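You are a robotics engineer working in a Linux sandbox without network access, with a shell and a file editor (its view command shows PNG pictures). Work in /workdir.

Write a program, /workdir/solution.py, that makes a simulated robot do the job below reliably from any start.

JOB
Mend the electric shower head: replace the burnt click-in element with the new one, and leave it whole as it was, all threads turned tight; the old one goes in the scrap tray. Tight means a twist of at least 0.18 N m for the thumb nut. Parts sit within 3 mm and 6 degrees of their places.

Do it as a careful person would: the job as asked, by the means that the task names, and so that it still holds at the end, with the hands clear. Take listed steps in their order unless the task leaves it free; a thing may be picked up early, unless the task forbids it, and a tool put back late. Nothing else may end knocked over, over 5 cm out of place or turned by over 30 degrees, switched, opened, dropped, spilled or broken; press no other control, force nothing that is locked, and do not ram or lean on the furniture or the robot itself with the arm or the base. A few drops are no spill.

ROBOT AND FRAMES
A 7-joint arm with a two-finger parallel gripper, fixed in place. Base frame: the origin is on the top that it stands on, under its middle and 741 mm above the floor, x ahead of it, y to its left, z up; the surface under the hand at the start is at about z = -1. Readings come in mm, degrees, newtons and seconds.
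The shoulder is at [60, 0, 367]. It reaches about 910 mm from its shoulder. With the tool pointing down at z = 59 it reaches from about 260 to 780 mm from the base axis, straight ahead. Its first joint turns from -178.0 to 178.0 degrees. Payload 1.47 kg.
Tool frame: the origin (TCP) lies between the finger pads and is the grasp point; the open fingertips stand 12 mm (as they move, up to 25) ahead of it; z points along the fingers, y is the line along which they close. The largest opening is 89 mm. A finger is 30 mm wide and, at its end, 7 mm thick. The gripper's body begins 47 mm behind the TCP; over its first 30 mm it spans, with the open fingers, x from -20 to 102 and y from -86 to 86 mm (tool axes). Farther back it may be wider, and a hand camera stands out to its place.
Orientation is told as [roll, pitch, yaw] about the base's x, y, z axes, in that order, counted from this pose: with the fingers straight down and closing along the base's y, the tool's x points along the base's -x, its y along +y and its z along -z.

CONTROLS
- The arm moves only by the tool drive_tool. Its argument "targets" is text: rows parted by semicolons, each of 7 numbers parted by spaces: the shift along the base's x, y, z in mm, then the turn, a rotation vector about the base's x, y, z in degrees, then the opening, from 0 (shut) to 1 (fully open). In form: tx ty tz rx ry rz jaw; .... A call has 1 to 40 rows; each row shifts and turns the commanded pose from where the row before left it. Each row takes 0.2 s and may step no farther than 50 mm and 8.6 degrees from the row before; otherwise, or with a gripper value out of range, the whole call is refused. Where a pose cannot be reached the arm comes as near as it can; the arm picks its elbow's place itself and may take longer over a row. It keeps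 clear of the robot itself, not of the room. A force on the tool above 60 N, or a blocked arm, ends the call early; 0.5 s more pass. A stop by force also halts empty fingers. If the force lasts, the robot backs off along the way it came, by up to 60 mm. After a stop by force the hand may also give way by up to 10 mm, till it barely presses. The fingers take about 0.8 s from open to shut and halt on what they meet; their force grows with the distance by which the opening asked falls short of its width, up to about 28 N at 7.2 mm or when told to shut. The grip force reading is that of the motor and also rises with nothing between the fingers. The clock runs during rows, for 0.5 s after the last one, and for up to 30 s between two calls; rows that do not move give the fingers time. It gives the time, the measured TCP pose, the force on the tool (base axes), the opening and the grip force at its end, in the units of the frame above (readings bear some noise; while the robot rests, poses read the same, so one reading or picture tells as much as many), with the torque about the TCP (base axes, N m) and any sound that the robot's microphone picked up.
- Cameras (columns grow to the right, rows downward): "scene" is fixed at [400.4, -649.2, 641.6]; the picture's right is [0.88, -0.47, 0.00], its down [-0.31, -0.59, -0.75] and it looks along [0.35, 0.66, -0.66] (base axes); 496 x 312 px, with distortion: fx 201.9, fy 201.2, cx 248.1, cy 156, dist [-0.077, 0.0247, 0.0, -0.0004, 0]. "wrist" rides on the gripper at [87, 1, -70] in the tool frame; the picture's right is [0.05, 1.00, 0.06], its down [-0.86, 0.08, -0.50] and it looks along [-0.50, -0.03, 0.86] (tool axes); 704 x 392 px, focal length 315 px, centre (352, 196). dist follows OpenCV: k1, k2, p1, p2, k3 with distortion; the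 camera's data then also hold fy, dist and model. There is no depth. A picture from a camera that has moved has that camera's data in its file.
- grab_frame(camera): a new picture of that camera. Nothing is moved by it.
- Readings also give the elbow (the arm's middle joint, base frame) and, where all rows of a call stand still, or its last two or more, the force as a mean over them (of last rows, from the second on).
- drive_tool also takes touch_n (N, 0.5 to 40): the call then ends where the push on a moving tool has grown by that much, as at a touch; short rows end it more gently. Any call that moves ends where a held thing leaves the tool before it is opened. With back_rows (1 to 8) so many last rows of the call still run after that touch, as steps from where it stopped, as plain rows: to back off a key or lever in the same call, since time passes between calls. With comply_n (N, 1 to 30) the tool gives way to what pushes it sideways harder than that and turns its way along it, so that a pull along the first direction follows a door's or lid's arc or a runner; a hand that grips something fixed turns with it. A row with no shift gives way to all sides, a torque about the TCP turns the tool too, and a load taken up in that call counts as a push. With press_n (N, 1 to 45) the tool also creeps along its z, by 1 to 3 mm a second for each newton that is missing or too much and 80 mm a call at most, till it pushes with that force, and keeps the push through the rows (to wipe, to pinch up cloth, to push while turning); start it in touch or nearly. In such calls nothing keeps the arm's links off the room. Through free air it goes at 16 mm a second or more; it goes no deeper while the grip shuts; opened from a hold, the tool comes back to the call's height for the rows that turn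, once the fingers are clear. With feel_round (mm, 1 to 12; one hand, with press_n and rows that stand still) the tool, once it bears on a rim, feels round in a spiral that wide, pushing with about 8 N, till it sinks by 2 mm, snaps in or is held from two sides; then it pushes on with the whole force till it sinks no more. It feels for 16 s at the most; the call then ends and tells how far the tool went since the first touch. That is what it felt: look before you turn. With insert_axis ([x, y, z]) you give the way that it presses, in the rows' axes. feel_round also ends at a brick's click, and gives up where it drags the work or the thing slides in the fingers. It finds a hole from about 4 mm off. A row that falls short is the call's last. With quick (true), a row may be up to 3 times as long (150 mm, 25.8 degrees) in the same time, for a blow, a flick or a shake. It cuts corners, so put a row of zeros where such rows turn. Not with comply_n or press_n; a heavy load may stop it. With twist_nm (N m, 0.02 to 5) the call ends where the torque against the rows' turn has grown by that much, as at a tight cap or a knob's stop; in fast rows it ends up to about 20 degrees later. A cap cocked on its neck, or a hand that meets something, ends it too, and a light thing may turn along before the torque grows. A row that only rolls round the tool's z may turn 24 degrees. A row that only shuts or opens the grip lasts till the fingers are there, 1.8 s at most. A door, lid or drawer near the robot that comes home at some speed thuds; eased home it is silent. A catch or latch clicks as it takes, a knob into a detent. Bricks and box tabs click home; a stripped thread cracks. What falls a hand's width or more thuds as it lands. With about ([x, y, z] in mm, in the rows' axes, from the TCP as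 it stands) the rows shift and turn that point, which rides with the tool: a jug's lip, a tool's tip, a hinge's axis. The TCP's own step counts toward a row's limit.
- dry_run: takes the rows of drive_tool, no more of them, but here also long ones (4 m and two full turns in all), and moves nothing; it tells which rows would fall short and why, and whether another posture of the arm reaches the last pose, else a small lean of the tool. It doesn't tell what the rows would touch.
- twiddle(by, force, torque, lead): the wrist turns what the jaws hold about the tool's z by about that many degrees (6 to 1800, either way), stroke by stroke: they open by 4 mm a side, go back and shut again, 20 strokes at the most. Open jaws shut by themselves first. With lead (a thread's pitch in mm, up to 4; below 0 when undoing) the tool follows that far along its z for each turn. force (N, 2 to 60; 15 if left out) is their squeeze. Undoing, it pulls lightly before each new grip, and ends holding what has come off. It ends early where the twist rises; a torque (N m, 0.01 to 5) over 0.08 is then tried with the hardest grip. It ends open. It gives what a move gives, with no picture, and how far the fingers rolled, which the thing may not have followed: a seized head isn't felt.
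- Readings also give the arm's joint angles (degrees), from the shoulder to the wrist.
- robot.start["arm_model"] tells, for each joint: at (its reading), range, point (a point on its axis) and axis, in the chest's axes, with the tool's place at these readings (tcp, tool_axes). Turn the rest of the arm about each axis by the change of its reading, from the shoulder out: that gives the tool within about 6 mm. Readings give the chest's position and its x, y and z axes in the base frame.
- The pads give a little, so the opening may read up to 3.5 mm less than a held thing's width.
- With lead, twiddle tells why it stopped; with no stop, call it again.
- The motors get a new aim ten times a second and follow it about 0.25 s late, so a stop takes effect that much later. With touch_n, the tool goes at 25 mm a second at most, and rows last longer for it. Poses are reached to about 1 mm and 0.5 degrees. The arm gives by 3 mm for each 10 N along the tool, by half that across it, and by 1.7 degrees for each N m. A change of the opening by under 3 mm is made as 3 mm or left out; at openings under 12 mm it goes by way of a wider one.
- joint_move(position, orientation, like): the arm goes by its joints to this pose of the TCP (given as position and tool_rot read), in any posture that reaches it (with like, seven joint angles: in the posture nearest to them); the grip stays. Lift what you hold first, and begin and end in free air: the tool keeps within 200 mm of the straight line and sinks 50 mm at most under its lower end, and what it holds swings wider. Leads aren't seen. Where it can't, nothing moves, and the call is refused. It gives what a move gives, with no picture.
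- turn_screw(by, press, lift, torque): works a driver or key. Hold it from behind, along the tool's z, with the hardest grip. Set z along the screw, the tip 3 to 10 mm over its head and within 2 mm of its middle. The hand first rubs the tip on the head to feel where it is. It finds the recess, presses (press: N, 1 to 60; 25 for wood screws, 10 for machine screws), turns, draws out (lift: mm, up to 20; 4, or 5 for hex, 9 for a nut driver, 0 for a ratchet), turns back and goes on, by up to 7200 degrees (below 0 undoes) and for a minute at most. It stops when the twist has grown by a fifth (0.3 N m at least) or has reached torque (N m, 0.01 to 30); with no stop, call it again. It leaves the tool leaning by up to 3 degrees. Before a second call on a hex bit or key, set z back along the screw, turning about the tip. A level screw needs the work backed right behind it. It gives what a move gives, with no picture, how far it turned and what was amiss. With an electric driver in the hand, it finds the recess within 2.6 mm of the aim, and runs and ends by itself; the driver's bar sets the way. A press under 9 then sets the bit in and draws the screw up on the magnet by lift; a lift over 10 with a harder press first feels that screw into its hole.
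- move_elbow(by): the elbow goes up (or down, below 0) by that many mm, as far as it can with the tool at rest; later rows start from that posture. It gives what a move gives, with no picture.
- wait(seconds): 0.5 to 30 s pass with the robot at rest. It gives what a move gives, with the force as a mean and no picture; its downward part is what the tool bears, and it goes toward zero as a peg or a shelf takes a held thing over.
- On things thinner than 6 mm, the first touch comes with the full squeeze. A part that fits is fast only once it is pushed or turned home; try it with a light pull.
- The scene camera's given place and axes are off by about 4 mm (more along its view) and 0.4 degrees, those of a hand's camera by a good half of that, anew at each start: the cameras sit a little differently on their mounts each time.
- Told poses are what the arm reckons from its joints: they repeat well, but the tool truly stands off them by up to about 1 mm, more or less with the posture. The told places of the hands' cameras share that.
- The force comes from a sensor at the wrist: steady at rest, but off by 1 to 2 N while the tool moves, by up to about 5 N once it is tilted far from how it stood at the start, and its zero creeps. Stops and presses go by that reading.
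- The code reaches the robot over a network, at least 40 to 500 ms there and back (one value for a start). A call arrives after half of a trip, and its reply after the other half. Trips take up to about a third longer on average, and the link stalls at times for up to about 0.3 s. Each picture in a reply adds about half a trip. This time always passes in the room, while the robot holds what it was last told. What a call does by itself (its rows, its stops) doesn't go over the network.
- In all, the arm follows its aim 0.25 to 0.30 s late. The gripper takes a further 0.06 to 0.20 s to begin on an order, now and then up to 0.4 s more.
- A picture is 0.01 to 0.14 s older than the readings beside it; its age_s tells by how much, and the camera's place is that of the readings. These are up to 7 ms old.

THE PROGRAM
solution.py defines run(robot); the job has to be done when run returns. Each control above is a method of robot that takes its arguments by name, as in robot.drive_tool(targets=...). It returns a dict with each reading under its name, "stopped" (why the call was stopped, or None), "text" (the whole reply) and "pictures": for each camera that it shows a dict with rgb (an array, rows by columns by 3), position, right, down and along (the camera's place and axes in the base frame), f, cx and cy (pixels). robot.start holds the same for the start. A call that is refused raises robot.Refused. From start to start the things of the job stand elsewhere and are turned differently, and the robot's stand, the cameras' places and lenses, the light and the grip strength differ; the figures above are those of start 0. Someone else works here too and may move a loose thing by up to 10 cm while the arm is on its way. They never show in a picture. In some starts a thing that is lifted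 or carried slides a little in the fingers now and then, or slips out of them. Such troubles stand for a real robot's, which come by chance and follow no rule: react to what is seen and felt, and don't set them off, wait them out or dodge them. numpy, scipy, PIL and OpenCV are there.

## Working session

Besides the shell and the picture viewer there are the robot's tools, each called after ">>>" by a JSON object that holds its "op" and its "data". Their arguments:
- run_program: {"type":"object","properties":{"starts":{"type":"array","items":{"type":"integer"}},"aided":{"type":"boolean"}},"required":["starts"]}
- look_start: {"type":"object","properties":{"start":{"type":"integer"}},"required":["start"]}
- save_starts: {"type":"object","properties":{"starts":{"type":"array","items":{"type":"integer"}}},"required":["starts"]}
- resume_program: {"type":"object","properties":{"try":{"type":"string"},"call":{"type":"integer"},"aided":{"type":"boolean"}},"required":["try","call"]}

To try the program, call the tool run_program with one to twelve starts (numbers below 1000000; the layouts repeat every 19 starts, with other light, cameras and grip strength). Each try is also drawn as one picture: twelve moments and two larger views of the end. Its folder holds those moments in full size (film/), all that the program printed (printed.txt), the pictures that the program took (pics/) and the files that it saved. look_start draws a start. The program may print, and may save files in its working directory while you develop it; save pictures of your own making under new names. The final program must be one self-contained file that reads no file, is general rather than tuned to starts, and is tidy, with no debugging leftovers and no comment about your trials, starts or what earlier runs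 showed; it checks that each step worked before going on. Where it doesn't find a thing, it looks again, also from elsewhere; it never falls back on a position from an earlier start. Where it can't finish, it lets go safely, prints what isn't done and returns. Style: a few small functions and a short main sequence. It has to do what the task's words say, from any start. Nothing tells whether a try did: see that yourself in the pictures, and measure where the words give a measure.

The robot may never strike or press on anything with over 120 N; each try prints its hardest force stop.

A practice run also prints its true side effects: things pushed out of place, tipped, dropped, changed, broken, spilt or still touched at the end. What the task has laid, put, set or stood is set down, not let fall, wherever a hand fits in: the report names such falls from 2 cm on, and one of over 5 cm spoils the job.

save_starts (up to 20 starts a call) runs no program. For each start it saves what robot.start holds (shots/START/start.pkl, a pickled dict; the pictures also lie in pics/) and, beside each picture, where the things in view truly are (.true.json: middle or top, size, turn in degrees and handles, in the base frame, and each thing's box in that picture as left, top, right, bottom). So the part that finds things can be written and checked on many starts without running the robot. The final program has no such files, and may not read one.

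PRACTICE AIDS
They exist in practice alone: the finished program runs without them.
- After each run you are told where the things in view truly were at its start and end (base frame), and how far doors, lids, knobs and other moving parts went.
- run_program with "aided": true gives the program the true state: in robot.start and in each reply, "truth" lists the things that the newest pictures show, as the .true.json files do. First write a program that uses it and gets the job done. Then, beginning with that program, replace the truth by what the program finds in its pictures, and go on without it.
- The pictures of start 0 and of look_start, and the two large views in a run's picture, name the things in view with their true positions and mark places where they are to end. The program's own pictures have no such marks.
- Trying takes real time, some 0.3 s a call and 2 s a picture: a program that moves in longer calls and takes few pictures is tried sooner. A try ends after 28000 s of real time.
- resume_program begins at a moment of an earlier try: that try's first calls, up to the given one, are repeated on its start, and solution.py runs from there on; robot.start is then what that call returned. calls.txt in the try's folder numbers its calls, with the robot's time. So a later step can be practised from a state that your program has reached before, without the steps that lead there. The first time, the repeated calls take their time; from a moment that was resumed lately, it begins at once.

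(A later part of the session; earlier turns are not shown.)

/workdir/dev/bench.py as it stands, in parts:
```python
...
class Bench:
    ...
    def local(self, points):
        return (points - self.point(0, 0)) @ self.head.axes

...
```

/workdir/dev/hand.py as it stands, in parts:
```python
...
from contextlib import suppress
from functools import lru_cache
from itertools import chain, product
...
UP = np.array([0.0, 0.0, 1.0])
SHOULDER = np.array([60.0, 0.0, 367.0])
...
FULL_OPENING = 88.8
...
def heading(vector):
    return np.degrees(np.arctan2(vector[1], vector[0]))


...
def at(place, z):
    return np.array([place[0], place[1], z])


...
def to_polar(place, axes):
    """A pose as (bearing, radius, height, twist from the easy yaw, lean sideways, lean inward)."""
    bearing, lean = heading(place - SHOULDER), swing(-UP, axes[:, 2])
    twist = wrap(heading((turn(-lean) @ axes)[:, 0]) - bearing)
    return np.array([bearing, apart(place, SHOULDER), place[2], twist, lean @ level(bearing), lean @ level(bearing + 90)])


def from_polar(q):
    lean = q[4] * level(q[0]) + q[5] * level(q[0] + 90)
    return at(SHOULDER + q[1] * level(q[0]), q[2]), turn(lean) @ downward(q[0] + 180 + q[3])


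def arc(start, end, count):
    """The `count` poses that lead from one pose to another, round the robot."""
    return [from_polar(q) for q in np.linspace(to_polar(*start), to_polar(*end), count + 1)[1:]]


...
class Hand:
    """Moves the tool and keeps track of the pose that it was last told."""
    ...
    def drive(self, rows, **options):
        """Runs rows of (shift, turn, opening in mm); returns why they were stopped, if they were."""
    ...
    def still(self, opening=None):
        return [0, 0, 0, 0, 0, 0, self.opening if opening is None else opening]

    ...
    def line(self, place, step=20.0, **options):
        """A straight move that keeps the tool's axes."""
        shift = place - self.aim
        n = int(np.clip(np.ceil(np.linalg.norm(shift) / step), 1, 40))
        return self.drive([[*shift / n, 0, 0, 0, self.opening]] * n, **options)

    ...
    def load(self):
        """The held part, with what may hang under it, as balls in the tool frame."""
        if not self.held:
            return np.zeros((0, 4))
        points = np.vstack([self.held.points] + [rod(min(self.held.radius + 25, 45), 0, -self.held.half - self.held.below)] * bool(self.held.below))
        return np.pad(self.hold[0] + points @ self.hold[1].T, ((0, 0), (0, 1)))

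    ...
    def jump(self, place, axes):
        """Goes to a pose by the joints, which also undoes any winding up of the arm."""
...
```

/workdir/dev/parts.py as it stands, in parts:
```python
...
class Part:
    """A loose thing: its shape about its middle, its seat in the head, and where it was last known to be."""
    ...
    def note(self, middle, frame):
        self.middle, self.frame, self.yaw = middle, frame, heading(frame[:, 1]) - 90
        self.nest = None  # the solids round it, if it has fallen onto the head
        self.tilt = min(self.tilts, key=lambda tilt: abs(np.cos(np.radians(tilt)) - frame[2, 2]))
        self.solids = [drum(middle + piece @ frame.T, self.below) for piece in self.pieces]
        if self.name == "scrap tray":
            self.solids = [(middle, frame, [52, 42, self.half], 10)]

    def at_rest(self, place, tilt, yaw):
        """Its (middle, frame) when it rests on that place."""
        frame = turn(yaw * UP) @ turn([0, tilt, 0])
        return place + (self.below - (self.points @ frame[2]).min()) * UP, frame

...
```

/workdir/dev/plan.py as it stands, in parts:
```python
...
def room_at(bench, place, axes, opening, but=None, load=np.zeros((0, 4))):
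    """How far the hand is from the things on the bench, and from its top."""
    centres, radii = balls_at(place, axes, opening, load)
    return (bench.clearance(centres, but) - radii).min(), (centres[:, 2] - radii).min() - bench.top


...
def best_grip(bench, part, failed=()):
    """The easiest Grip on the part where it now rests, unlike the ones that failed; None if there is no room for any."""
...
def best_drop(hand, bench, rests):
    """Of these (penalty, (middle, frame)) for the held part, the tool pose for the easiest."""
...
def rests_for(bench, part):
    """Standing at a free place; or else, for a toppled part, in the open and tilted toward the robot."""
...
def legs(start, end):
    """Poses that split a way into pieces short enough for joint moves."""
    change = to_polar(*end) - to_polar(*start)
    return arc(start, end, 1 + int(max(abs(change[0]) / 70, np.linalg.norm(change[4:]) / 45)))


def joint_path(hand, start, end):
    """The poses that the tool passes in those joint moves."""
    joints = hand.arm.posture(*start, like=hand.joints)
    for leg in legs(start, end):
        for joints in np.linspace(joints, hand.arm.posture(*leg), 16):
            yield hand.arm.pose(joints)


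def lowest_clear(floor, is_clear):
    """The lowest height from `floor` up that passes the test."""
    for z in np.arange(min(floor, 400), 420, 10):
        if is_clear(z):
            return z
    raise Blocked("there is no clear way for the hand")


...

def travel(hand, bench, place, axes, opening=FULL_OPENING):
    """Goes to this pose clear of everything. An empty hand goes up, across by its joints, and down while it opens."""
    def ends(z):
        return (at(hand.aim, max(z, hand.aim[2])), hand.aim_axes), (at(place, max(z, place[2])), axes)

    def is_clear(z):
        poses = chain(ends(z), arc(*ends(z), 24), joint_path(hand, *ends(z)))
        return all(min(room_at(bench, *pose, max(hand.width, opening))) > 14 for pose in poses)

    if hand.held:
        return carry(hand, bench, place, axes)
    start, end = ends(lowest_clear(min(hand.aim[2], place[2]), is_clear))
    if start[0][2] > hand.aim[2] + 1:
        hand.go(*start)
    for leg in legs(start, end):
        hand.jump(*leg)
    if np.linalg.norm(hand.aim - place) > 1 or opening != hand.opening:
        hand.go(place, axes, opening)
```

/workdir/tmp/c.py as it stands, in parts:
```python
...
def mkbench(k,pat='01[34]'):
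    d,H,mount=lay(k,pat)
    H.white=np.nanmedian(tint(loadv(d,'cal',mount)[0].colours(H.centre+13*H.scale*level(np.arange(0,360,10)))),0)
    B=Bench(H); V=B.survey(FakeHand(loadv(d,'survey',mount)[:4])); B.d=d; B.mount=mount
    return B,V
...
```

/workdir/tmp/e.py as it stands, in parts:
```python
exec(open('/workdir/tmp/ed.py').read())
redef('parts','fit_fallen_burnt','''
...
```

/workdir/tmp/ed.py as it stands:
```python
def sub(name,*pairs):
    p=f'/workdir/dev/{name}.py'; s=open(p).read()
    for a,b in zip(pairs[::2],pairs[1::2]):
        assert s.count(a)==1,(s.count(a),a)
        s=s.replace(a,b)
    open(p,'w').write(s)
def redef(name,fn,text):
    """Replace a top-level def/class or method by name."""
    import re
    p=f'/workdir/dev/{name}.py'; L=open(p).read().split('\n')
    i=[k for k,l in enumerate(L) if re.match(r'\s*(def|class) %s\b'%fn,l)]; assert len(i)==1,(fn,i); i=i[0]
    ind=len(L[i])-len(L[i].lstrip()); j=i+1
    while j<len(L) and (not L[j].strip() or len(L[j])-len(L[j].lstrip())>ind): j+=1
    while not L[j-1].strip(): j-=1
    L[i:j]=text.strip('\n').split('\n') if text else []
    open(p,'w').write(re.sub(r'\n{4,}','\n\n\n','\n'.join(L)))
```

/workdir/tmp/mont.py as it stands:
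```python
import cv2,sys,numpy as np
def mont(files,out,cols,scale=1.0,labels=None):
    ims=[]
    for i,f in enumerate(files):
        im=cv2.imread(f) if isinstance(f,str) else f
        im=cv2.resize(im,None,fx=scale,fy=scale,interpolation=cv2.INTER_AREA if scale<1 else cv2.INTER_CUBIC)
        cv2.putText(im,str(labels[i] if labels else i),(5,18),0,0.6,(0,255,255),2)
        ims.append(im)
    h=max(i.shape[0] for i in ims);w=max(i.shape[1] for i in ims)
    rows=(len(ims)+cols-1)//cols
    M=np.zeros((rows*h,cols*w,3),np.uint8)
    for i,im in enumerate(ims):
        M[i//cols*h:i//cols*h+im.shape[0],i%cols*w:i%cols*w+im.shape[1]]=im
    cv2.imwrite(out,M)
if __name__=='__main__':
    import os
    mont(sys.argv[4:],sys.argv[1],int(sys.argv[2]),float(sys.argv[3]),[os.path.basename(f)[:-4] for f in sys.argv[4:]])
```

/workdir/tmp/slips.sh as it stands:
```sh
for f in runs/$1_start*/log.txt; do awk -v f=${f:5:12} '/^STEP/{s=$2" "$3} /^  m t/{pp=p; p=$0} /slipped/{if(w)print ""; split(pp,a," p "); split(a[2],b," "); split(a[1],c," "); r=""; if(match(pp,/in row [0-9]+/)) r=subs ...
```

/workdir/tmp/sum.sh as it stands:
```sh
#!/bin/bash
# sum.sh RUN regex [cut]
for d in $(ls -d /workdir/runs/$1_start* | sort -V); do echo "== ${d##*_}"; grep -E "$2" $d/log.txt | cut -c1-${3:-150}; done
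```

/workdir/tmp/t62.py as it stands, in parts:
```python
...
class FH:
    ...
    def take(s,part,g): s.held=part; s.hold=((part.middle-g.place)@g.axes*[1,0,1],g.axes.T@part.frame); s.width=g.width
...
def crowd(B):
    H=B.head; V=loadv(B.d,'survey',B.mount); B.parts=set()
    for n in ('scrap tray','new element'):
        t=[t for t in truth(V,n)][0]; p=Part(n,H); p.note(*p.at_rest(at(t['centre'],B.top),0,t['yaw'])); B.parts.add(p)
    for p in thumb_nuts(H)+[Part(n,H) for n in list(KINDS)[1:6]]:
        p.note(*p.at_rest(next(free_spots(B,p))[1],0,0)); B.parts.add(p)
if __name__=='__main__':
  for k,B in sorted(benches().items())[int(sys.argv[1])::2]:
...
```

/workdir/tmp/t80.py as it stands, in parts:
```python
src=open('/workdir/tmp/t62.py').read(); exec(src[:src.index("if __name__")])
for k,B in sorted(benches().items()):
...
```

```bash
cd /workdir; tmp/sum.sh 054 "Trying|Stopped|^wide|Error|in tray" 100 | uniq -c | tr '\n' ';' | sed 's/  */ /g; s/1 ==/\n/g'; echo; bash tmp/slips.sh 054; tail -32 runs/054_start155/log.txt | cut -c1-190
```

```text
 
 start145; 1 in tray 672.85; 
 start146; 1 in tray 759.96; 2 Trying again: the part slipped out of the fingers; 
 start147; 1 in tray 980.41; 
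 start148; 1 in tray 782.0; 
 start149; 1 in tray 711.53; 1 Trying again: the spacer was not gripped; 1 wide spacer 0.99 [ 753.91 -153.72 2.4 ]; 
 start150; 1 Trying again: the part slipped out of the fingers; 1 in tray 472.99; 1 Trying again: the part slipped out of the fingers; 
 start151; 1 wide new element 0.83 [570.03 244.46 9.88]; 1 wide new element 0.85 [570.08 244.39 9.88]; 2 Trying again: the new element was not gripped; 1 wide new element 0.83 [568.33 242.14 9.88]; 1 in tray 354.48; 
 start152; 1 in tray 1071.13; 1 Trying again: the part slipped out of the fingers; 
 start153; 1 in tray 929.35; 
 start154; 1 in tray 1333.56; 1 Trying again: the restrictor does not sit right; 2 Trying again: the part slipped out of the fingers; 
 start155; 1 Trying again: the new element was not gripped; 1 Trying again: the chamber was not gripped; 1 Stopped: there is no clear way for the hand. Not done: open the head, scrap the burnt element, fit t; 
 start156; 1 in tray 923.55;
054_start146 click 596.2 t612.8 row 20 n21  at 509.0 375.6 121.8 -> SEEN 39 new element 0.98  tilt 0 way 0 from last 2.1 true 0
054_start146 back spray t853.1 row 5 n5  at 496.3 125.8 96.1 -> SEEN 65 spray plate 0.97  tilt 0 way 0 from last 1.0 true 0
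054_start150 stand 79.5 t147.7 row 21 n26  at 461.2 37.5 64.1 -> SEEN 24 new element 0.86  tilt 94 way 132 from last 65.7 true 95
054_start150 click 735.4 t750.5 row 21 n23  at 541.3 197.5 162.6 -> SEEN 48 new element 0.86  tilt 90 way -11 from last 39.2 true 94
054_start152 back thumb t938.1 row 11 n19  at 560.1 257.1 175.2 -> SEEN 67 thumb nut 0.76  tilt 21 way 180 from last 121.6 true 0
054_start154 back restrictor t862.2 row 14 n20  at 533.1 187.3 146.6 -> SEEN 56 restrictor 0.98  tilt 42 way -50 from last 9.8 true 38
054_start154 back restrictor t895.0 row 15 n15  at 539.1 96.7 42.8 -> SEEN 60 restrictor 0.99  tilt 180 way -174 from last 56.5 true 180
  m t 662.3 n 1  p 218.6 -394.2 93.0 d -0.3 -0.4 0.5 tw -0 ln 0 F 0.1 -0.2 0.0 Tz -0.01 w 81.0 j -68 19 0 138 0 23 0  
  m t 663.8 n 3  p 218.8 -394.1 138.2 d -0.1 -0.3 0.7 tw -0 ln 0 F 0.2 -0.1 -0.2 Tz -0.02 w 81.0 j -68 12 0 138 0 30 0  
Trying again: the chamber was not gripped
  m t 665.0 n 1  p 218.1 -393.6 157.7 d -0.8 0.2 0.2 tw 0 ln 0 F 0.2 -0.2 -0.2 Tz -0.02 w 81.0 j -68 9 0 138 0 33 0  
  m t 668.4 n 0 JUMP=0.8/4 p 226.9 -407.5 203.9 d -0.3 -0.0 0.5 tw -110 ln 8 F 0.2 -0.2 -0.1 Tz -0.01 w 81.0 j -53 7 -12 130 -8 46 119  
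  m t 670.0 n 1  p 227.7 -407.9 203.5 d 0.4 -0.4 0.2 tw -110 ln 8 F 0.2 -0.3 -0.3 Tz -0.01 w 88.8 j -53 7 -12 130 -8 46 119  
  m t 674.0 n 0 JUMP=0.5/12 p 228.7 -381.0 202.9 d -0.2 0.2 -0.3 tw -2 ln 8 F -0.1 -0.2 -0.1 Tz 0.01 w 88.8 j -54 -3 -12 145 -2 29 3  
  m t 678.1 n 0 JUMP=0.8/10 p 204.0 -389.1 203.9 d 0.2 -0.3 0.5 tw 112 ln 8 F 0.4 0.0 0.0 Tz 0.0 w 88.8 j -78 3 5 135 10 46 -122  
SEEN 37 chamber 0.75 [ 327.53 -262.06   18.75] tilt 39 way -129 from last 170.7
  m t 692.7 n 0 JUMP=0.4/2 p 232.1 -385.1 171.2 d -0.2 0.2 -0.2 tw -2 ln 10 F -0.1 -0.3 0.2 Tz 0.0 w 88.8 j -67 2 1 147 -2 20 4  
rough 0.92 [ 319.62 -272.52   20.15]
  m t 695.5 n 0 JUMP=0.5/1 p 328.7 -259.4 162.8 d -0.2 0.3 -0.1 tw -2 ln 10 F -0.2 0.0 0.2 Tz 0.0 w 88.8 j -43 -4 -1 157 -2 17 4  
  m t 698.3 n 0 JUMP=0.3/5 p 333.0 -232.8 108.8 d 0.1 0.0 0.2 tw 94 ln 25 F 0.0 -0.3 0.0 Tz -0.03 w 88.8 j -34 11 3 147 -49 35 -41  
fits {0: 0.807, 90: 0.924}
SEEN 40 chamber 0.92 [ 310.6  -277.93   20.15] tilt 90 way -142 from last 147.7 err [-0.4   0.07  0.15] yaw -53.0 tilt 90
grip cost chamber 9.58
  m t 702.8 n 0 JUMP=0.2/1 p 316.7 -273.1 85.5 d -0.1 0.0 -0.1 tw 84 ln 15 F -0.3 0.0 0.1 Tz 0.0 w 88.8 j -44 16 0 144 -35 27 -48  
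  m t 704.4 n 1  p 316.7 -273.0 75.8 d -0.1 0.1 0.2 tw 84 ln 15 F 0.0 -0.2 -0.1 Tz -0.02 w 75.8 j -43 18 0 144 -37 25 -46  
SEEN 41 chamber 0.92 [ 311.6  -276.93   20.15] tilt 90 way -142 from last 1.4 err [0.6  1.07 0.15] yaw -53.0 tilt 90
  m t 707.8 n 10 touch=4 p 317.0 -273.8 30.7 d 0.2 -0.7 0.1 tw 84 ln 15 F 0.1 -0.2 0.3 Tz -0.01 w 75.8 j -40 27 -4 141 -43 19 -40  
  m t 709.8 n 1  p 316.9 -273.3 30.9 d 0.1 -0.2 0.3 tw 84 ln 15 F 0.0 -0.2 0.5 Tz -0.02 w 56.2 j -40 27 -4 141 -43 19 -40  
  m t 711.9 n 5  p 316.8 -273.1 75.4 d -0.0 0.0 -0.2 tw 84 ln 15 F 0.2 -0.4 -0.6 Tz -0.03 w 56.2 j -43 18 -1 144 -36 25 -46  
drop cost chamber 43.49
Stopped: there is no clear way for the hand. Not done: open the head, scrap the burnt element, fit the new element, close the head, tighten the thumb nuts.
  m t 716.7 n 1  p 316.5 -273.3 78.4 d -0.4 -0.1 0.3 tw 84 ln 15 F 0.0 -0.5 -0.6 Tz -0.03 w 56.2 j -43 18 0 144 -36 26 -47  
  m t 717.8 n 1  p 316.8 -273.5 80.6 d -0.1 -0.3 0.1 tw 84 ln 15 F 0.0 -0.3 -0.4 Tz -0.02 w 56.2 j -43 17 0 144 -36 26 -47  
  m t 718.9 n 1  p 316.7 -273.4 83.3 d -0.2 -0.2 0.2 tw 84 ln 15 F 0.0 -0.3 -0.5 Tz -0.02 w 56.2 j -43 17 0 144 -35 26 -48  
  m t 722.7 n 15 touch=20 p 316.7 -272.5 143.4 d -0.2 0.7 0.4 tw 84 ln 15 F 0.0 -0.4 -0.3 Tz -0.02 w 56.2 j -44 6 3 145 -27 35 -56  
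drop cost chamber 43.49
  m t 733.7 n 40 touch=2 p 316.8 -273.4 31.1 d -0.1 -0.2 0.0 tw 84 ln 15 F -0.3 0.0 0.9 Tz -0.03 w 56.2 j -39 27 -5 141 -42 19 -41 TOUCH 32 
  m t 735.1 n 1  p 316.9 -273.4 31.1 d 0.0 -0.2 0.0 tw 84 ln 15 F 0.0 -0.4 0.0 Tz -0.02 w 72.5 j -39 27 -5 141 -42 19 -40  
  m t 737.6 n 7  p 317.0 -272.8 299.7 d 0.1 0.4 -0.3 tw 84 ln 15 F 0.0 -0.5 0.1 Tz -0.03 w 72.5 j -41 -14 2 136 -16 62 -68  
```

View /workdir/runs/054_start155/film.png

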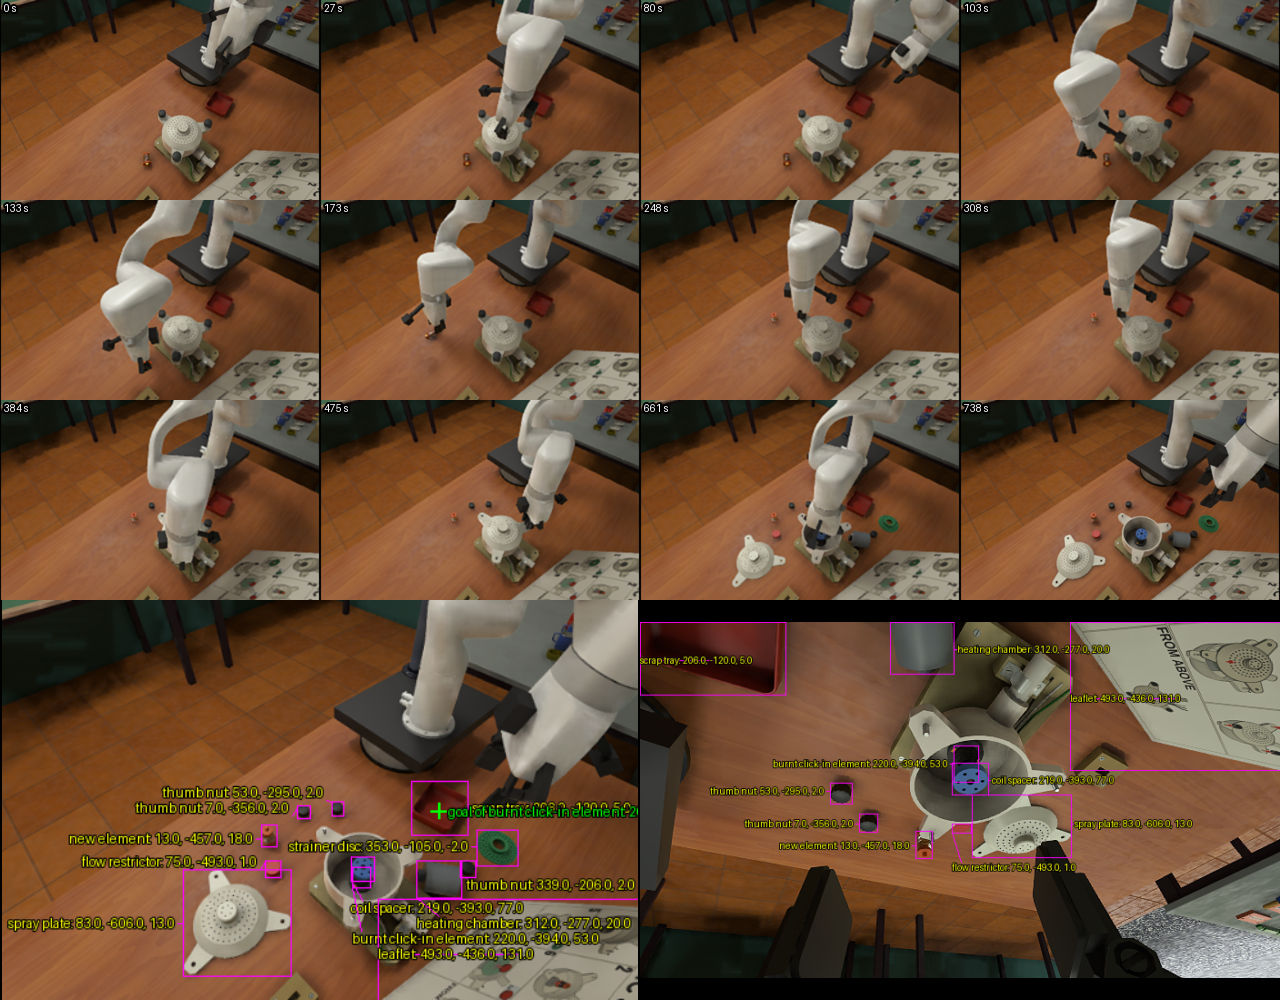

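```bash
cd /workdir && awk '/STEP out strainer/{f=1} f' runs/054_start155/log.txt | cut -c1-150 | sed -n 7,32p; echo ==== 149; grep -B16 -A8 "spacer was not gripped" runs/054_start149/log.txt | cut -c1-150; cat tmp/c.py; sed -n 1,20p tmp/t45.py
```

```text
  m t 569.4 n 1  p 219.2 -393.9 117.4 d 0.3 -0.1 -0.2 tw -0 ln 0 F -0.1 -0.1 -0.1 Tz -0.01 w 37.4 j -68 15 0 138 0 26 0  
  m t 570.5 n 1  p 219.0 -393.5 120.5 d 0.1 0.3 -0.4 tw -0 ln 0 F 0.0 -0.2 -0.5 Tz -0.02 w 37.4 j -68 14 0 139 0 27 0  
  m t 571.6 n 1  p 218.9 -393.1 125.0 d 0.0 0.7 -0.4 tw -0 ln 0 F 0.0 -0.3 -1.0 Tz -0.02 w 37.4 j -68 14 0 139 0 28 0  
  m t 572.9 n 2 touch=30 p 218.9 -393.7 133.1 d 0.0 0.1 0.2 tw -0 ln 0 F 0.0 -0.2 -0.7 Tz -0.01 w 37.4 j -68 12 0 138 0 29 0  
  m t 581.7 n 40  p 218.8 -393.8 132.7 d -0.1 -0.0 -0.2 tw -0 ln 0 F -0.1 -0.4 -0.5 Tz -0.01 w 37.4 j -67 12 -1 138 0 29 0  
  m t 590.6 n 40  p 219.0 -394.0 133.2 d 0.1 -0.2 0.3 tw -0 ln 0 F 0.1 0.0 -0.8 Tz -0.01 w 37.4 j -66 12 -2 138 1 29 0  
  m t 599.5 n 40  p 218.8 -394.4 132.7 d -0.1 -0.6 -0.2 tw -0 ln 0 F 0.2 0.0 -0.7 Tz -0.01 w 37.4 j -65 13 -3 138 1 29 -1  
  m t 608.4 n 40  p 218.9 -393.7 132.4 d 0.0 0.1 -0.5 tw -0 ln 0 F 0.0 -0.2 -0.6 Tz -0.01 w 37.4 j -68 13 0 139 0 29 0  
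  m t 617.3 n 40  p 219.0 -393.7 132.3 d 0.1 0.1 -0.6 tw -0 ln 0 F 0.2 -0.2 -0.9 Tz -0.01 w 37.4 j -67 13 -1 139 0 29 0  
  m t 626.1 n 40  p 219.0 -393.7 132.9 d 0.1 0.1 -0.0 tw -0 ln 0 F -0.1 0.0 -0.7 Tz -0.01 w 37.4 j -66 12 -2 138 1 29 0  
  m t 630.8 n 19 touch=30 p 218.9 -393.8 205.3 d 0.0 -0.0 0.0 tw -0 ln 0 F -0.1 -0.1 -0.6 Tz -0.02 w 37.4 j -65 2 -3 136 0 41 0  
drop cost strainer 3.84
  m t 638.5 n 31  p 352.9 -105.5 99.4 d 0.7 -0.2 -0.7 tw 8 ln 0 F 0.1 -0.1 -0.3 Tz -0.01 w 37.4 j -42 4 20 161 -5 15 -5  thud
  m t 647.0 n 40 touch=1.5 p 352.5 -105.5 20.5 d 0.2 -0.1 0.0 tw 8 ln 0 F 0.3 -0.2 0.3 Tz -0.02 w 37.4 j -24 25 -1 156 -24 -1 10 TOUCH 38 
set down strainer -0.72
  m t 648.4 n 1  p 352.5 -105.5 20.5 d 0.2 -0.1 0.0 tw 8 ln 0 F 0.1 -0.1 -0.1 Tz -0.02 w 53.3 j -24 25 -1 156 -24 -1 10  
  m t 650.1 n 3  p 351.8 -105.4 65.2 d -0.5 -0.0 -0.3 tw 8 ln 0 F 0.2 -0.1 0.0 Tz -0.01 w 53.3 j -36 13 11 160 -18 8 5  
SHOT 34 parked strainer true-thought [0.78 0.44 1.03] yaw -31.0 tilt 0
STEP out chamber 650.1
  m t 652.2 n 3  p 352.6 -104.6 165.4 d 0.3 0.8 -0.1 tw 8 ln 0 F 0.4 -0.1 0.1 Tz -0.01 w 53.3 j -41 -13 23 161 10 32 -15  
  m t 654.0 n 0 JUMP=1.6/3 p 217.7 -394.8 165.6 d 0.0 0.0 0.0 tw -0 ln 0 F 0.1 -0.1 -0.3 Tz -0.01 w 53.3 j -65 8 -3 138 1 35 0  
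  m t 655.3 n 2  p 220.8 -392.7 120.4 d 1.9 1.1 -0.1 tw -0 ln 0 F -0.1 0.3 -0.1 Tz 0.0 w 81.0 j -69 14 1 138 -1 27 1  
  m t 657.4 n 6 touch=4 p 218.5 -394.1 92.7 d -0.4 -0.3 0.2 tw -0 ln 0 F 0.0 -0.2 0.1 Tz -0.01 w 81.0 j -68 19 0 138 0 23 0  
  m t 658.5 n 1 touch=4 p 218.7 -394.3 93.0 d -0.2 -0.5 0.5 tw -0 ln 0 F 0.0 -0.1 0.1 Tz -0.01 w 81.0 j -68 19 0 138 0 23 0  
  m t 660.6 n 1  p 218.7 -394.3 93.1 d -0.2 -0.5 0.6 tw -0 ln 0 F 0.2 -0.1 0.3 Tz -0.01 w 38.5 j -68 19 0 138 0 23 0  
  m t 662.3 n 1  p 218.6 -394.2 93.0 d -0.3 -0.4 0.5 tw -0 ln 0 F 0.1 -0.2 0.0 Tz -0.01 w 81.0 j -68 19 0 138 0 23 0  
==== 149
  m t 798.5 n 1  p 539.9 1.9 76.5 d 0.0 -0.0 -0.4 tw 62 ln 0 F -0.8 0.2 -0.2 Tz -0.01 w 40.7 j -24 31 23 125 -25 28 -44  
  m t 800.0 n 3  p 539.9 1.8 122.2 d 0.0 -0.1 0.3 tw 62 ln 0 F -0.4 0.2 -0.4 Tz -0.01 w 40.7 j -27 25 27 126 -20 34 -48  
SHOT 38 seated new element true-thought [-0.44 -0.08  1.  ] yaw -8.0 tilt 0
STEP back spacer 800.0
  m t 802.0 n 2  p 539.3 2.1 173.6 d -0.6 0.2 -0.3 tw 62 ln 0 F -0.7 -0.1 -0.5 Tz -0.01 w 40.7 j -30 17 31 125 -14 40 -52  
  m t 805.2 n 0 JUMP=0.8/1 p 681.9 -42.6 174.4 d 0.5 -0.0 0.4 tw -52 ln 10 F -0.9 0.0 -0.1 Tz 0.02 w 40.7 j 6 36 -9 96 -4 43 58  
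  m t 806.9 n 3  p 681.3 -42.8 84.3 d 0.1 -0.2 0.4 tw -52 ln 10 F -0.7 0.2 -0.6 Tz 0.0 w 88.8 j 5 46 -9 95 -4 34 59  
SEEN 39 spacer 0.99 [700.47 -68.48   2.4 ] tilt 0 way 0 from last 0.0 err [-0.53  0.52  0.4 ] yaw 15.0 tilt 0
grip cost spacer 0.71
  m t 809.5 n 0 JUMP=0.6/0 p 700.9 -68.2 68.5 d 0.3 0.2 -0.2 tw -15 ln 0 F -0.8 0.3 -0.4 Tz 0.0 w 88.8 j -5 54 -1 80 1 46 14  
  m t 811.1 n 1  p 700.6 -68.4 68.4 d 0.1 0.1 -0.4 tw -15 ln 0 F -0.8 0.1 -0.4 Tz 0.0 w 60.1 j -5 54 -1 80 1 46 14  
SEEN 40 spacer 1.00 [700.47 -68.48   2.4 ] tilt 0 way 0 from last 0.0 err [-0.53  0.52  0.4 ] yaw 15.0 tilt 0
  m t 814.2 n 9 touch=4 p 700.3 -68.3 23.9 d -0.2 0.2 0.1 tw -15 ln 0 F -0.7 0.0 -0.3 Tz 0.01 w 60.1 j -5 60 -1 78 1 43 14  
  m t 816.1 n 1  p 700.2 -68.3 23.8 d -0.3 0.2 0.0 tw -15 ln 0 F -0.7 0.0 -0.3 Tz 0.0 w 0.0 j -5 60 -1 78 1 43 14  
  m t 817.9 n 1  p 700.2 -68.3 23.7 d -0.3 0.2 -0.1 tw -15 ln 0 F -0.7 0.0 -0.3 Tz 0.01 w 60.1 j -5 60 -1 78 1 43 14  
  m t 819.4 n 3  p 699.9 -68.9 68.5 d -0.6 -0.4 -0.3 tw -15 ln 0 F -0.8 0.4 -0.3 Tz 0.0 w 60.1 j -5 54 -1 80 1 46 14  
Trying again: the spacer was not gripped
  m t 821.4 n 0 JUMP=0.5/2 p 681.5 -42.9 84.1 d 0.2 -0.3 0.2 tw -52 ln 10 F -0.4 0.3 -0.5 Tz -0.01 w 60.1 j 7 46 -11 96 -1 34 57  
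  m t 823.1 n 1  p 681.5 -42.9 84.0 d 0.3 -0.3 0.1 tw -52 ln 10 F -0.4 0.1 -0.4 Tz -0.01 w 88.8 j 7 46 -11 95 -1 34 56  
rough 0.0 [788.84 -24.43  17.77]
SEEN 41 spacer 0.00 [788.84 -24.43  17.77] tilt 90 way -155 from last 98.7
  m t 826.1 n 0 JUMP=0.3/2 p 645.8 -56.0 326.7 d 0.0 0.2 0.1 tw -0 ln 26 F -0.4 0.2 -0.4 Tz -0.04 w 88.8 j -7 7 2 118 -1 28 1  
wide spacer 0.99 [ 753.91 -153.72    2.4 ]
  m t 829.7 n 0 JUMP=0.5/1 p 722.3 -148.0 84.3 d 0.2 0.2 0.3 tw 0 ln 10 F -0.8 0.1 -0.3 Tz 0.0 w 88.8 j -12 53 0 83 1 35 -1  
rough 0.99 [ 752.61 -152.94    2.4 ]
import sys,json,glob,pickle,os,time,warnings
warnings.simplefilter('ignore')
sys.path.insert(0,'/workdir/tmp')
from mont import mont
for m in ('hand','view','head','bench','parts','plan'):
    if os.path.exists(f'/workdir/dev/{m}.py'): exec(compile(open(f'/workdir/dev/{m}.py').read(),f'/workdir/dev/{m}.py','exec'))
LOG=print; FITS=lambda *a: None
np.set_printoptions(suppress=True,precision=2,linewidth=170)
def loadv(d,pat,mount=np.zeros(6)):
    o=[]
    for f in sorted(glob.glob(f'{d}/v*{pat}*.pkl')):
        p=pickle.load(open(f,'rb')); v=View(p,p['tool'],p['width'],p['mount'] if np.any(p.get('mount',0)) else mount); v.name=f; v.truth=p['truth']; o.append(v)
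    return o
def rundir(n): return glob.glob(f'/workdir/runs/{n:03d}_*')[0]
def tobgr(log): return (np.exp(np.nan_to_num(log))-12).clip(0,255).astype(np.uint8)[:,:,::-1].copy()
def lay(k,pat='01[34]'):
    d=sorted(glob.glob(f'/workdir/runs/{pat}_start{k}'))[-1]
    c,yaw,s,mount=pickle.load(open(d+'/head.pkl','rb'))[:4]
    return d,Head(c,yaw,s),mount
class FakeHand:
    def __init__(s,V): s.V=list(V)
    def go(s,*a): pass
    def overhead(s,*a): return (0,0)
    def view(s,t): s.V=s.V[1:]+s.V[:1]; return s.V[-1]
def mkbench(k,pat='01[34]'):
    d,H,mount=lay(k,pat)
    H.white=np.nanmedian(tint(loadv(d,'cal',mount)[0].colours(H.centre+13*H.scale*level(np.arange(0,360,10)))),0)
    B=Bench(H); V=B.survey(FakeHand(loadv(d,'survey',mount)[:4])); B.d=d; B.mount=mount
    return B,V
def truth(V,name):
    return [t for v in V for t in v.truth or [] if t['name']==name and 'centre' in t]
def overlay(im,v,part,m,f,col=(255,255,0)):
    for pc in part.pieces:
        cv2.polylines(im,[cv2.convexHull((v.pixels(m+pc@f.T)*16).astype(np.int32))],True,col,1,cv2.LINE_AA,4)
# feasibility of grips for parts that lie against the fixture
exec(open('/workdir/tmp/c.py').read())
LOG=lambda *a: None
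def benches():
    f='/workdir/tmp/benches.pkl'
    if not os.path.exists(f):
        o={}
        for k in range(109,121):
            B,V=mkbench(k,'041'); d=dict(B.__dict__); H=d.pop('head'); o[k]=(H.__dict__,d)
        for k in (102,103,104,105,106,107,108):
            B,V=mkbench(k,'040'); d=dict(B.__dict__); H=d.pop('head'); o[k]=(H.__dict__,d)
        pickle.dump(o,open(f,'wb'))
    o={}
    for k,(h,d) in pickle.load(open(f,'rb')).items():
        H=Head(h['centre'],h['yaw'],h['scale'],h['white']); B=Bench(H); d.pop('fixture'); B.__dict__.update(d); o[k]=B
    return o
def sample(B,rng,name,tilt):
    P=Part(name,B.head)
    while True:
        x,y=rng.uniform(-130,130),rng.uniform(-130,135)
```

```bash
cd /workdir && echo ==== 151; grep -B7 "element was not gripped" runs/054_start151/log.txt | cut -c1-170;  echo ==== 155; grep -B7 -A8 "element was not gripped" runs/054_start155/log.txt | cut -c1-170; echo === 154;  grep -B7 "does not sit" runs/054_start154/log.txt | cut -c1-170
```

```text
==== 151
  m t 145.6 n 0 JUMP=0.5/1 p 593.6 241.4 150.3 d 0.3 -0.2 -0.1 tw -30 ln 22 F 0.0 0.2 -0.3 Tz 0.02 w 88.8 j 19 52 2 68 8 81 24  
  m t 147.0 n 2  p 593.3 241.1 70.2 d 0.1 -0.5 -0.2 tw -30 ln 22 F 0.0 0.3 -0.5 Tz 0.0 w 42.4 j 19 59 2 68 8 73 23  
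SEEN 25 new element 0.91 [571.08 245.64   9.88] tilt 94 way 174 from last 3.6 err [ 0.08  1.64 -0.12] yaw -178.0 tilt 94
  m t 150.0 n 9 touch=4 p 575.8 243.4 28.4 d -0.3 -0.0 -0.4 tw -31 ln 22 F 0.1 0.1 -0.2 Tz 0.0 w 42.4 j 20 61 2 73 9 66 22  
  m t 151.4 n 1  p 576.2 243.5 29.1 d 0.1 0.1 0.3 tw -31 ln 22 F 0.2 0.4 -0.4 Tz 0.02 w 29.2 j 20 61 2 73 9 66 22  
  m t 152.8 n 1  p 576.2 243.5 29.0 d 0.1 0.1 0.2 tw -31 ln 22 F -0.1 0.6 -0.2 Tz 0.03 w 42.0 j 20 61 2 73 9 66 22  
  m t 154.3 n 3  p 593.4 241.2 70.9 d 0.2 -0.4 0.5 tw -30 ln 22 F 0.4 0.4 -0.5 Tz 0.02 w 42.0 j 19 59 2 69 8 73 23  
Trying again: the new element was not gripped
--
  m t 172.6 n 0 JUMP=0.4/1 p 597.7 237.8 138.1 d -0.2 -0.3 -0.1 tw -30 ln 30 F 0.2 0.3 0.0 Tz 0.02 w 88.8 j 17 63 4 50 9 94 24  
  m t 174.3 n 2  p 597.9 237.4 67.8 d -0.0 -0.7 -0.4 tw -30 ln 30 F -0.1 0.3 -0.2 Tz 0.02 w 42.8 j 17 70 4 49 9 88 23  
SEEN 28 new element 0.92 [570.83 242.89   9.88] tilt 94 way 174 from last 2.8 err [ 0.83  1.89 -0.12] yaw -127.0 tilt 95
  m t 177.3 n 9 touch=4 p 575.3 240.3 29.8 d -0.2 -0.3 0.6 tw -31 ln 30 F 0.3 0.3 -0.6 Tz 0.03 w 42.8 j 18 68 4 60 9 79 22  
  m t 178.6 n 1  p 575.0 240.5 29.5 d -0.5 -0.1 0.3 tw -31 ln 30 F 0.3 0.0 -0.4 Tz 0.01 w 28.8 j 18 68 4 60 9 79 22  
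  m t 180.1 n 1  p 575.0 240.5 29.4 d -0.5 -0.1 0.2 tw -31 ln 30 F 0.4 0.2 -0.5 Tz 0.02 w 42.4 j 18 68 4 60 9 79 22  
  m t 181.4 n 3  p 597.4 237.8 67.3 d -0.5 -0.3 -0.9 tw -30 ln 30 F -0.2 0.6 -0.8 Tz 0.05 w 42.4 j 17 70 4 49 9 88 23  
Trying again: the new element was not gripped
==== 155
grip cost new element 8.39
  m t 113.0 n 3  p 192.1 -531.3 161.7 d 0.4 0.2 -1.0 tw -51 ln 8 F -0.1 -0.1 -0.2 Tz 0.0 w 88.8 j -77 30 -2 103 9 52 43  
  m t 115.6 n 0 JUMP=0.3/1 p 170.2 -526.3 162.4 d -0.1 0.1 -0.2 tw -135 ln 38 F -0.7 -0.5 0.0 Tz 0.08 w 88.8 j -79 21 -5 126 78 31 61  
  m t 117.1 n 3  p 170.7 -527.6 72.5 d 0.4 -1.1 -0.2 tw -135 ln 38 F -0.9 -0.5 0.1 Tz 0.08 w 42.9 j -81 35 -3 120 92 30 45  
SEEN 18 new element 0.91 [ 179.53 -527.17    5.07] tilt 94 way 147 from last 1.0 err [-1.47 -0.17  0.07] yaw 147.0 tilt 94
  m t 120.2 n 9 touch=4 p 170.2 -527.1 39.1 d -0.1 -0.6 -0.0 tw -135 ln 38 F -1.0 -1.8 0.5 Tz 0.07 w 42.9 j -81 40 -3 117 96 30 40 TOUCH 9: 
  m t 121.7 n 2  p 170.4 -526.0 72.1 d 0.1 0.5 -0.6 tw -135 ln 38 F -0.7 -0.3 -0.1 Tz 0.07 w 42.9 j -80 35 -4 120 92 30 45  
Trying again: the new element was not gripped
  m t 123.3 n 2  p 170.3 -526.7 132.9 d -0.0 -0.2 0.2 tw -135 ln 38 F -0.7 -0.5 0.2 Tz 0.07 w 42.9 j -78 25 -6 124 83 30 56  
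  m t 125.8 n 0 JUMP=0.7/0 p 191.8 -532.0 132.1 d 0.1 -0.3 -0.4 tw -51 ln 8 F 0.1 -0.1 -0.3 Tz 0.0 w 42.9 j -76 33 -2 104 10 48 42  
  m t 127.6 n 2  p 191.5 -531.6 79.5 d -0.2 -0.0 -0.4 tw -51 ln 8 F 0.1 0.0 -0.4 Tz 0.01 w 88.8 j -76 40 -2 103 11 43 41  
rough 0.84 [ 180.53 -527.67    5.07]
  m t 133.0 n 1  p 191.9 -531.7 94.5 d 0.2 -0.1 -0.7 tw -51 ln 8 F 0.0 -0.1 -0.2 Tz -0.01 w 88.8 j -76 38 -2 104 11 44 41  
  m t 137.0 n 0 JUMP=0.8/0 p 151.9 -527.2 94.4 d -0.0 -0.0 -0.6 tw 103 ln 10 F -0.2 -0.1 0.1 Tz 0.0 w 88.8 j -97 36 15 110 2 38 -109  
  m t 138.9 n 1  p 151.8 -527.0 75.4 d -0.1 0.2 0.2 tw 103 ln 10 F -0.4 -0.1 0.0 Tz 0.0 w 88.8 j -97 38 14 110 1 36 -109  
fits {0: 0.356, 94: 0.837, 32: 0.471}
=== 154
  m t 835.2 n 22  p 423.2 273.8 163.5 d -0.3 0.2 -0.1 tw 3 ln 0 F 0.0 -0.1 -0.1 Tz 0.0 w 33.1 j 26 13 10 131 -4 36 0  
SHOT 54 over restrictor true-thought [-2.05 -0.54 -5.18] yaw 10.0 tilt 0
  m t 837.1 n 5 touch=4 p 423.6 273.7 148.6 d 0.1 0.1 0.0 tw 3 ln 0 F 0.4 -0.1 -0.1 Tz 0.0 w 33.1 j 27 15 10 132 -5 34 1  
  m t 839.3 n 11 touch=4,compl=1.5 p 423.8 274.1 139.0 d 0.3 0.5 0.0 tw 3 ln 0 F 0.1 -0.2 0.2 Tz 0.0 w 33.1 j 27 16 10 132 -6 32 1 TOUCH 8: 
  m t 856.5 n 2 press=8,feel_=4 p 425.1 274.1 138.9 d 0.0 0.0 2.3 tw 3 ln 0 F -0.5 -0.3 6.7 Tz 0.01 w 33.1 j 26 16 10 132 -6 32 1  
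seated restrictor 3.34
  m t 858.5 n 6  p 423.3 273.1 162.0 d -1.8 -1.0 -1.6 tw 3 ln 0 F 0.4 0.2 -0.4 Tz 0.01 w 33.1 j 26 13 11 132 -4 36 0  
Trying again: the restrictor does not sit right
```

```bash
cd /workdir && cat > tmp/t81.py <<'E'
src=open('/workdir/tmp/t62.py').read(); exec(src[:src.index("if __name__")])
B,V=mkbench(155,'054'); H=B.head
for n,xy,yaw in (('strainer',(353,-105),0),('restrictor',(75,-493),0),('spray plate',(83,-606),-105),('new element',(13,-457),0),('thumb nut',(7,-356),0),('thumb nut',(53,-295),0),('thumb nut',(339,-206),0),('scrap tray',(206,-120),-79)):
    p=Part(n,H); p.note(*p.at_rest(at(xy,B.top),0,yaw)); B.parts.add(p)
p=Part('chamber',H); p.note(*p.at_rest(at((310.6,-277.93),B.top),90,-142))
g=best_grip(B,p); h=FH(); h.take(p,g); h.aim=g.place+45*g.way; h.aim_axes=g.axes; FH.load=Hand.load
print(to_polar(g.place,g.axes))
pl,ax=best_drop(h,B,list(rests_for(B,p))); print(pl,to_polar(pl,ax),B.local(pl))
for pose in [(h.aim,h.aim_axes)]+arc((h.aim,h.aim_axes),(pl+16*UP,ax),10):
    print(B.local(pose[0]),[round(min(room_at(B,at(pose[0],z),pose[1],h.width,load=h.load()))) for z in (50,100,150,200,300,410)])
E
python tmp/t81.py; for f in runs/05[34]_start*/log.txt; do awk -v f=${f:9:8} '/^STEP out strainer/{s=1;n=0;o=""} s&&/^  m t/{for(i=1;i<=NF;i++)if($i=="F")o=o" "$(i+3)} s&&/^drop cost/{k=o} s&&/^set down/{print f,k," -> ",$4; s=0}' $f; done
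```

```text
[-46.76 374.86  30.59  84.76 -14.94   1.37]
[408.61 223.57  30.59] [ 32.67 414.14  30.59   9.81  -2.56  14.78] [-604.96  226.11   39.32]
[-114.66  104.89   84.32] [10, 4, 9, 43, 106, 144]
[-147.96  145.28   81.42] [1, 18, 35, 52, 86, 112]
[-186.95  181.02   78.52] [2, 19, 36, 53, 78, 78]
[-230.97  211.3    75.62] [-9, 8, 25, 42, 49, 49]
[-279.26  235.41   72.72] [16, 25, 25, 25, 25, 25]
[-330.95  252.75   69.82] [0, 8, 8, 8, 8, 8]
[-385.07  262.85   66.92] [-9, -2, -2, -2, -2, -2]
[-440.62  265.36   64.02] [-12, -5, -5, -5, -5, -5]
[-496.51  260.08   61.12] [-7, 0, 0, 0, 0, 0]
[-551.66  246.96   58.22] [4, 13, 13, 13, 13, 13]
[-604.96  226.11   55.32] [19, 34, 34, 34, 34, 34]
start133  0.2 0.3 0.4 0.4 0.1 0.4 -0.4 -0.4 -0.5 -0.3 -0.1 -0.2 -0.3 -0.2 0.1 0.1  ->  -0.47
start134  0.6 0.4 0.4 0.5 0.6 0.8 0.0 -0.2 0.2 -0.2 0.3 0.1 0.2 0.1 0.1 -0.4  ->  -0.3
start135  -0.6 -0.4 -0.4 -0.2 -0.4 -0.1 -1.1 -1.0 -1.2 -0.5 -0.5 -0.8 -0.6 -0.3 -0.5 -0.9  ->  -0.76
start136  0.7 0.8 0.9 1.0 1.0 1.1 0.7 0.6 0.6 0.8 0.6 0.6 0.5 0.6 0.6 0.6  ->  -0.52
start138  -0.3 -0.2 -0.2 -0.1 0.0 -0.2 -0.8 -0.8 -0.9 -0.7 -0.9 -0.8 -0.8 -0.7 -0.8 -0.9  ->  58.49
start139  -0.5 -0.5 -0.5 -0.5 -0.5 -0.5 -1.3 -1.4 -1.2 -1.3 -1.2 -1.2 -0.9 -1.0 -1.0 -1.1  ->  61.26
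start140  -0.3 -0.3 -0.3 -0.8 -0.8 -0.7 -0.6 -0.7 -1.0 -0.7 -0.8 -0.5 -1.0 -0.6 -0.6 -0.6  ->  -0.25
start141  0.0 -0.1 -0.1 -0.1 -0.3 -0.1 -0.5 -0.6 -0.7 -0.4 -0.5 -0.3 -0.3 -0.1 -0.2 -0.4  ->  -1.15
start142  -0.1 0.0 -0.1 0.2 0.1 0.3 -0.2 -0.1 -0.4 -0.5 -0.6 -0.6 -0.5 -0.2 -0.2 -0.4  ->  0.35
start143  -0.2 0.2 -0.1 0.0 0.1 0.2 -0.2 -0.3 -0.5 -0.2 -0.1 -0.2 -0.3 -0.2 0.0 -0.3  ->  2.81
start144  -0.1 0.4 0.0 0.0 0.1 0.2 -0.3 -0.3 -0.3 -0.1 0.1 -0.2 0.1 0.0 -0.2 -0.3  ->  -0.02
start145  0.7 0.4 0.8 0.3 0.5 0.4 -0.2 -0.6 -0.4 0.2 -0.2 0.3 0.5 0.7 0.4 0.5  ->  0.1
start146  1.1 1.2 0.9 1.0 0.9 0.9 0.6 0.8 0.6 0.5 0.6 0.7 0.6 0.6 0.7 0.4  ->  0.65
start147  0.0 0.0 0.0 0.2 0.2 0.2 -0.2 -0.2 -0.3 -0.1 -0.2 -0.3 -0.2 0.0 0.2 0.0  ->  -0.65
start148  -0.1 -0.4 -0.2 0.0 -0.1 0.1 -0.4 -0.5 -0.4 -0.3 -0.6 -0.5 -0.5 -0.4 -0.5 -0.5  ->  -0.8
start149  -0.5 -0.4 -0.3 -0.2 -0.2 0.2 -0.5 -0.6 -0.6 -0.7 -0.8 -0.4 -0.6 -0.7 -0.7 -0.9  ->  -0.61
start150  -0.1 0.2 0.1 -0.1 0.0 0.0 -0.4 -0.6 -0.6 -0.4 -0.2 0.1 -0.1 -0.2 -0.3 0.1  ->  0.61
start151  -0.9 -0.4 -0.4 -0.2 -0.4 0.0 -0.7 -0.6 -0.6 -0.6 -0.7 -1.0 -0.7 -0.6 -0.8 -0.7  ->  -0.51
start152  -0.3 -0.1 -0.1 -0.1 -0.2 -0.1 -0.6 -0.6 -0.5 -0.5 -0.3 -0.7 -0.5 -0.4 -0.6 -0.6  ->  -0.3
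start153  0.4 0.4 0.2 0.1 0.1 0.0 -0.2 -0.6 -0.4 -0.1 -0.4 -0.5 -0.2 -0.3 -0.5 -0.1  ->  -0.54
start154  -0.1 -0.3 0.0 0.0 0.0 0.1 -0.2 -0.2 -0.6 -0.5 -0.4 -0.4 -0.3 -0.4 -0.4 -0.4  ->  0.15
start155  0.0 -0.1 -0.2 -0.1 -0.1 -0.1 -0.5 -1.0 -0.7 -0.5 -0.8 -0.7 -0.6 -0.9 -0.7 -0.6  ->  -0.72
start156  0.4 0.5 0.5 0.7 0.3 0.6 -0.4 0.0 -0.5 0.4 0.1 0.3 0.4 0.2 0.5 0.1  ->  -0.64
```

```bash
cd /workdir && python - <<'E'
exec(open('/workdir/tmp/ed.py').read())
s=open('/workdir/dev/plan.py').read()
i=s.index('def travel(')
s=s[:i]+'''def cross(hand, bench, place, axes, opening):
    """Takes the empty hand to this pose: up, across by its joints, and down while it opens."""
    def ends(z):
        return (at(hand.aim, max(z, hand.aim[2])), hand.aim_axes), (at(place, max(z, place[2])), axes)

    def is_clear(z):
        poses = chain(ends(z), arc(*ends(z), 24), joint_path(hand, *ends(z)))
        return all(min(room_at(bench, *pose, max(hand.width, opening))) > 14 for pose in poses)

    start, end = ends(lowest_clear(min(hand.aim[2], place[2]), is_clear))
    if start[0][2] > hand.aim[2] + 1:
        hand.go(*start)
    for leg in legs(start, end):
        hand.jump(*leg)
    if np.linalg.norm(hand.aim - place) > 1 or opening != hand.opening:
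        hand.go(place, axes, opening)


def travel(hand, bench, place, axes, opening=FULL_OPENING):
    """Goes to this pose clear of everything; where the direct way is blocked, by one nearer to the robot."""
    go = carry if hand.held else partial(cross, opening=opening)
    try:
        go(hand, bench, place, axes)
    except Blocked:
        midway = (heading(hand.aim - SHOULDER) + heading(place - SHOULDER)) / 2
        go(hand, bench, *from_polar([midway, 310, 200, 0, 0, 0]))
        go(hand, bench, place, axes)
'''
open('/workdir/dev/plan.py','w').write(s)
sub('hand','from functools import lru_cache','from functools import lru_cache, partial')
E
grep -n "cross\b" dev/*.py | grep -v np.cross | head
cat >> tmp/t81.py <<'E'
def go(s,place,axes,opening=None,via=()):
    print([round(p[2]) for p,_ in via]); s.aim,s.aim_axes=place,axes
FH.go=go
travel(h,B,pl+16*UP,ax)
E
python tmp/t81.py | tail -3; grep -n " 57[0-9]\.[0-9]\| 56[0-9]\.[0-9]" runs/054_start155/calls.txt | cut -c1-150 | head; grep -A11 "STEP out strainer" runs/053_start138/log.txt | cut -c1-60
```

```text
dev/hand.py:75:    size = np.linalg.norm(cross)
dev/hand.py:76:    return cross / max(size, 1e-9) * np.degrees(np.arctan2(size, a @ b))
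dev/plan.py:87:    """Grips across a toppled part, with the pads clear of its wider pieces; those that can raise it come first."""
dev/plan.py:93:        for across, depth in product(reach, (3, 4.5, 6.5, 9, 12)):
dev/plan.py:94:            place = waist - axes @ [across, 0, tip - depth]
dev/plan.py:98:                options.append((bool(tilt) + tilt / 30 + 2.5 * (tilt == part.tilt) + 3 / min(depth, 15 - abs(across)), place))
dev/plan.py:110:        across = points @ level(yaw + 90)
dev/plan.py:111:        width, ends = np.ptp(across), [points[across > across.max() - 1].mean(0), points[across < across.min() + 1].mean(0)]
dev/plan.py:279:def cross(hand, bench, place, axes, opening):
dev/plan.py:280:    """Takes the empty hand to this pose: up, across by its joints, and down while it opens."""
[-604.96  226.11   55.32] [19, 34, 34, 34, 34, 34]
[176, 176, 166, 152, 138, 124, 110, 96, 86, 86, 86, 76, 88, 102, 116, 130, 144, 158, 172, 186, 200]
[200, 186, 172, 158, 144, 130, 116, 102, 88, 74, 67, 67, 67, 67, 67, 77, 77, 77, 77, 77, 67, 67, 57]
236:236 561.8 s joint_move
237:237 564.2 s drive_tool
238:238 566.3 s drive_tool
239:239 567.4 s drive_tool
240:240 569.4 s drive_tool
241:241 570.5 s drive_tool
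242:242 571.6 s drive_tool
243:243 572.9 s drive_tool
STEP out strainer 438.8
  m t 440.2 n 3  p 550.0 -342.3 161.3 d -0.4 0.1 -0.5 tw -17
  m t 442.5 n 0 JUMP=1.2/1 p 522.1 -22.1 161.3 d 0.5 -0.7 -0
  m t 444.6 n 1  p 521.5 -21.3 140.5 d 0.0 -0.1 -0.0 tw -0 l
  m t 446.4 n 6 touch=4 p 521.1 -21.3 112.5 d -0.3 -0.1 -0.0
  m t 447.2 n 1 touch=4 p 521.1 -21.4 112.7 d -0.4 -0.2 0.2 
  m t 448.4 n 1  p 521.1 -21.4 112.7 d -0.4 -0.2 0.2 tw -0 l
  m t 449.2 n 1  p 520.9 -21.2 115.1 d -0.6 -0.0 -0.8 tw -0 
  m t 450.0 n 1  p 521.5 -21.2 119.8 d 0.0 -0.0 -0.5 tw -0 l
  m t 451.0 n 2 touch=30 p 521.7 -21.3 127.0 d 0.2 -0.1 -0.1
  m t 459.6 n 40  p 521.4 -21.5 126.9 d -0.1 -0.3 -0.2 tw -0
  m t 468.2 n 40  p 521.0 -21.0 126.2 d -0.5 0.2 -0.9 tw -0 
```

```bash
cd /workdir && sed -i 's/^def cross(/def go_empty(/; s/partial(cross,/partial(go_empty,/' dev/plan.py && grep -n " 451.0\| 450.0" runs/053_start138/calls.txt; cat > dev/e10.py <<'E'

@safely
def run(robot):
    hand=Hand(robot); hand.opening=0
    def f():
        hand.drive([hand.still()]*4); return hand.force
    y=hand.aim_axes[:,1]; c=hand.aim.copy()
    for k in range(10):
        out=[]
        w=f()
        for d in (5,7,9,-5,-7,-9):
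            hand.line(c+d*y,3.5); out.append(round(float((hand.force-w)@y),1))
        hand.line(c,3.5)
        print('PROBE',k,round(w[2],2),out)
        hand.drive([[*3.5 * side * hand.aim_axes[:, 1], 0, 0, 0, 0] for side in (1, 1, -1, -1, -1, -1, 1, 1) * 5])
E
cd dev; cat hand.py view.py dbg.py e10.py > ../solution.py
```

```text
222:222 450.0 s drive_tool
223:223 451.0 s drive_tool
```

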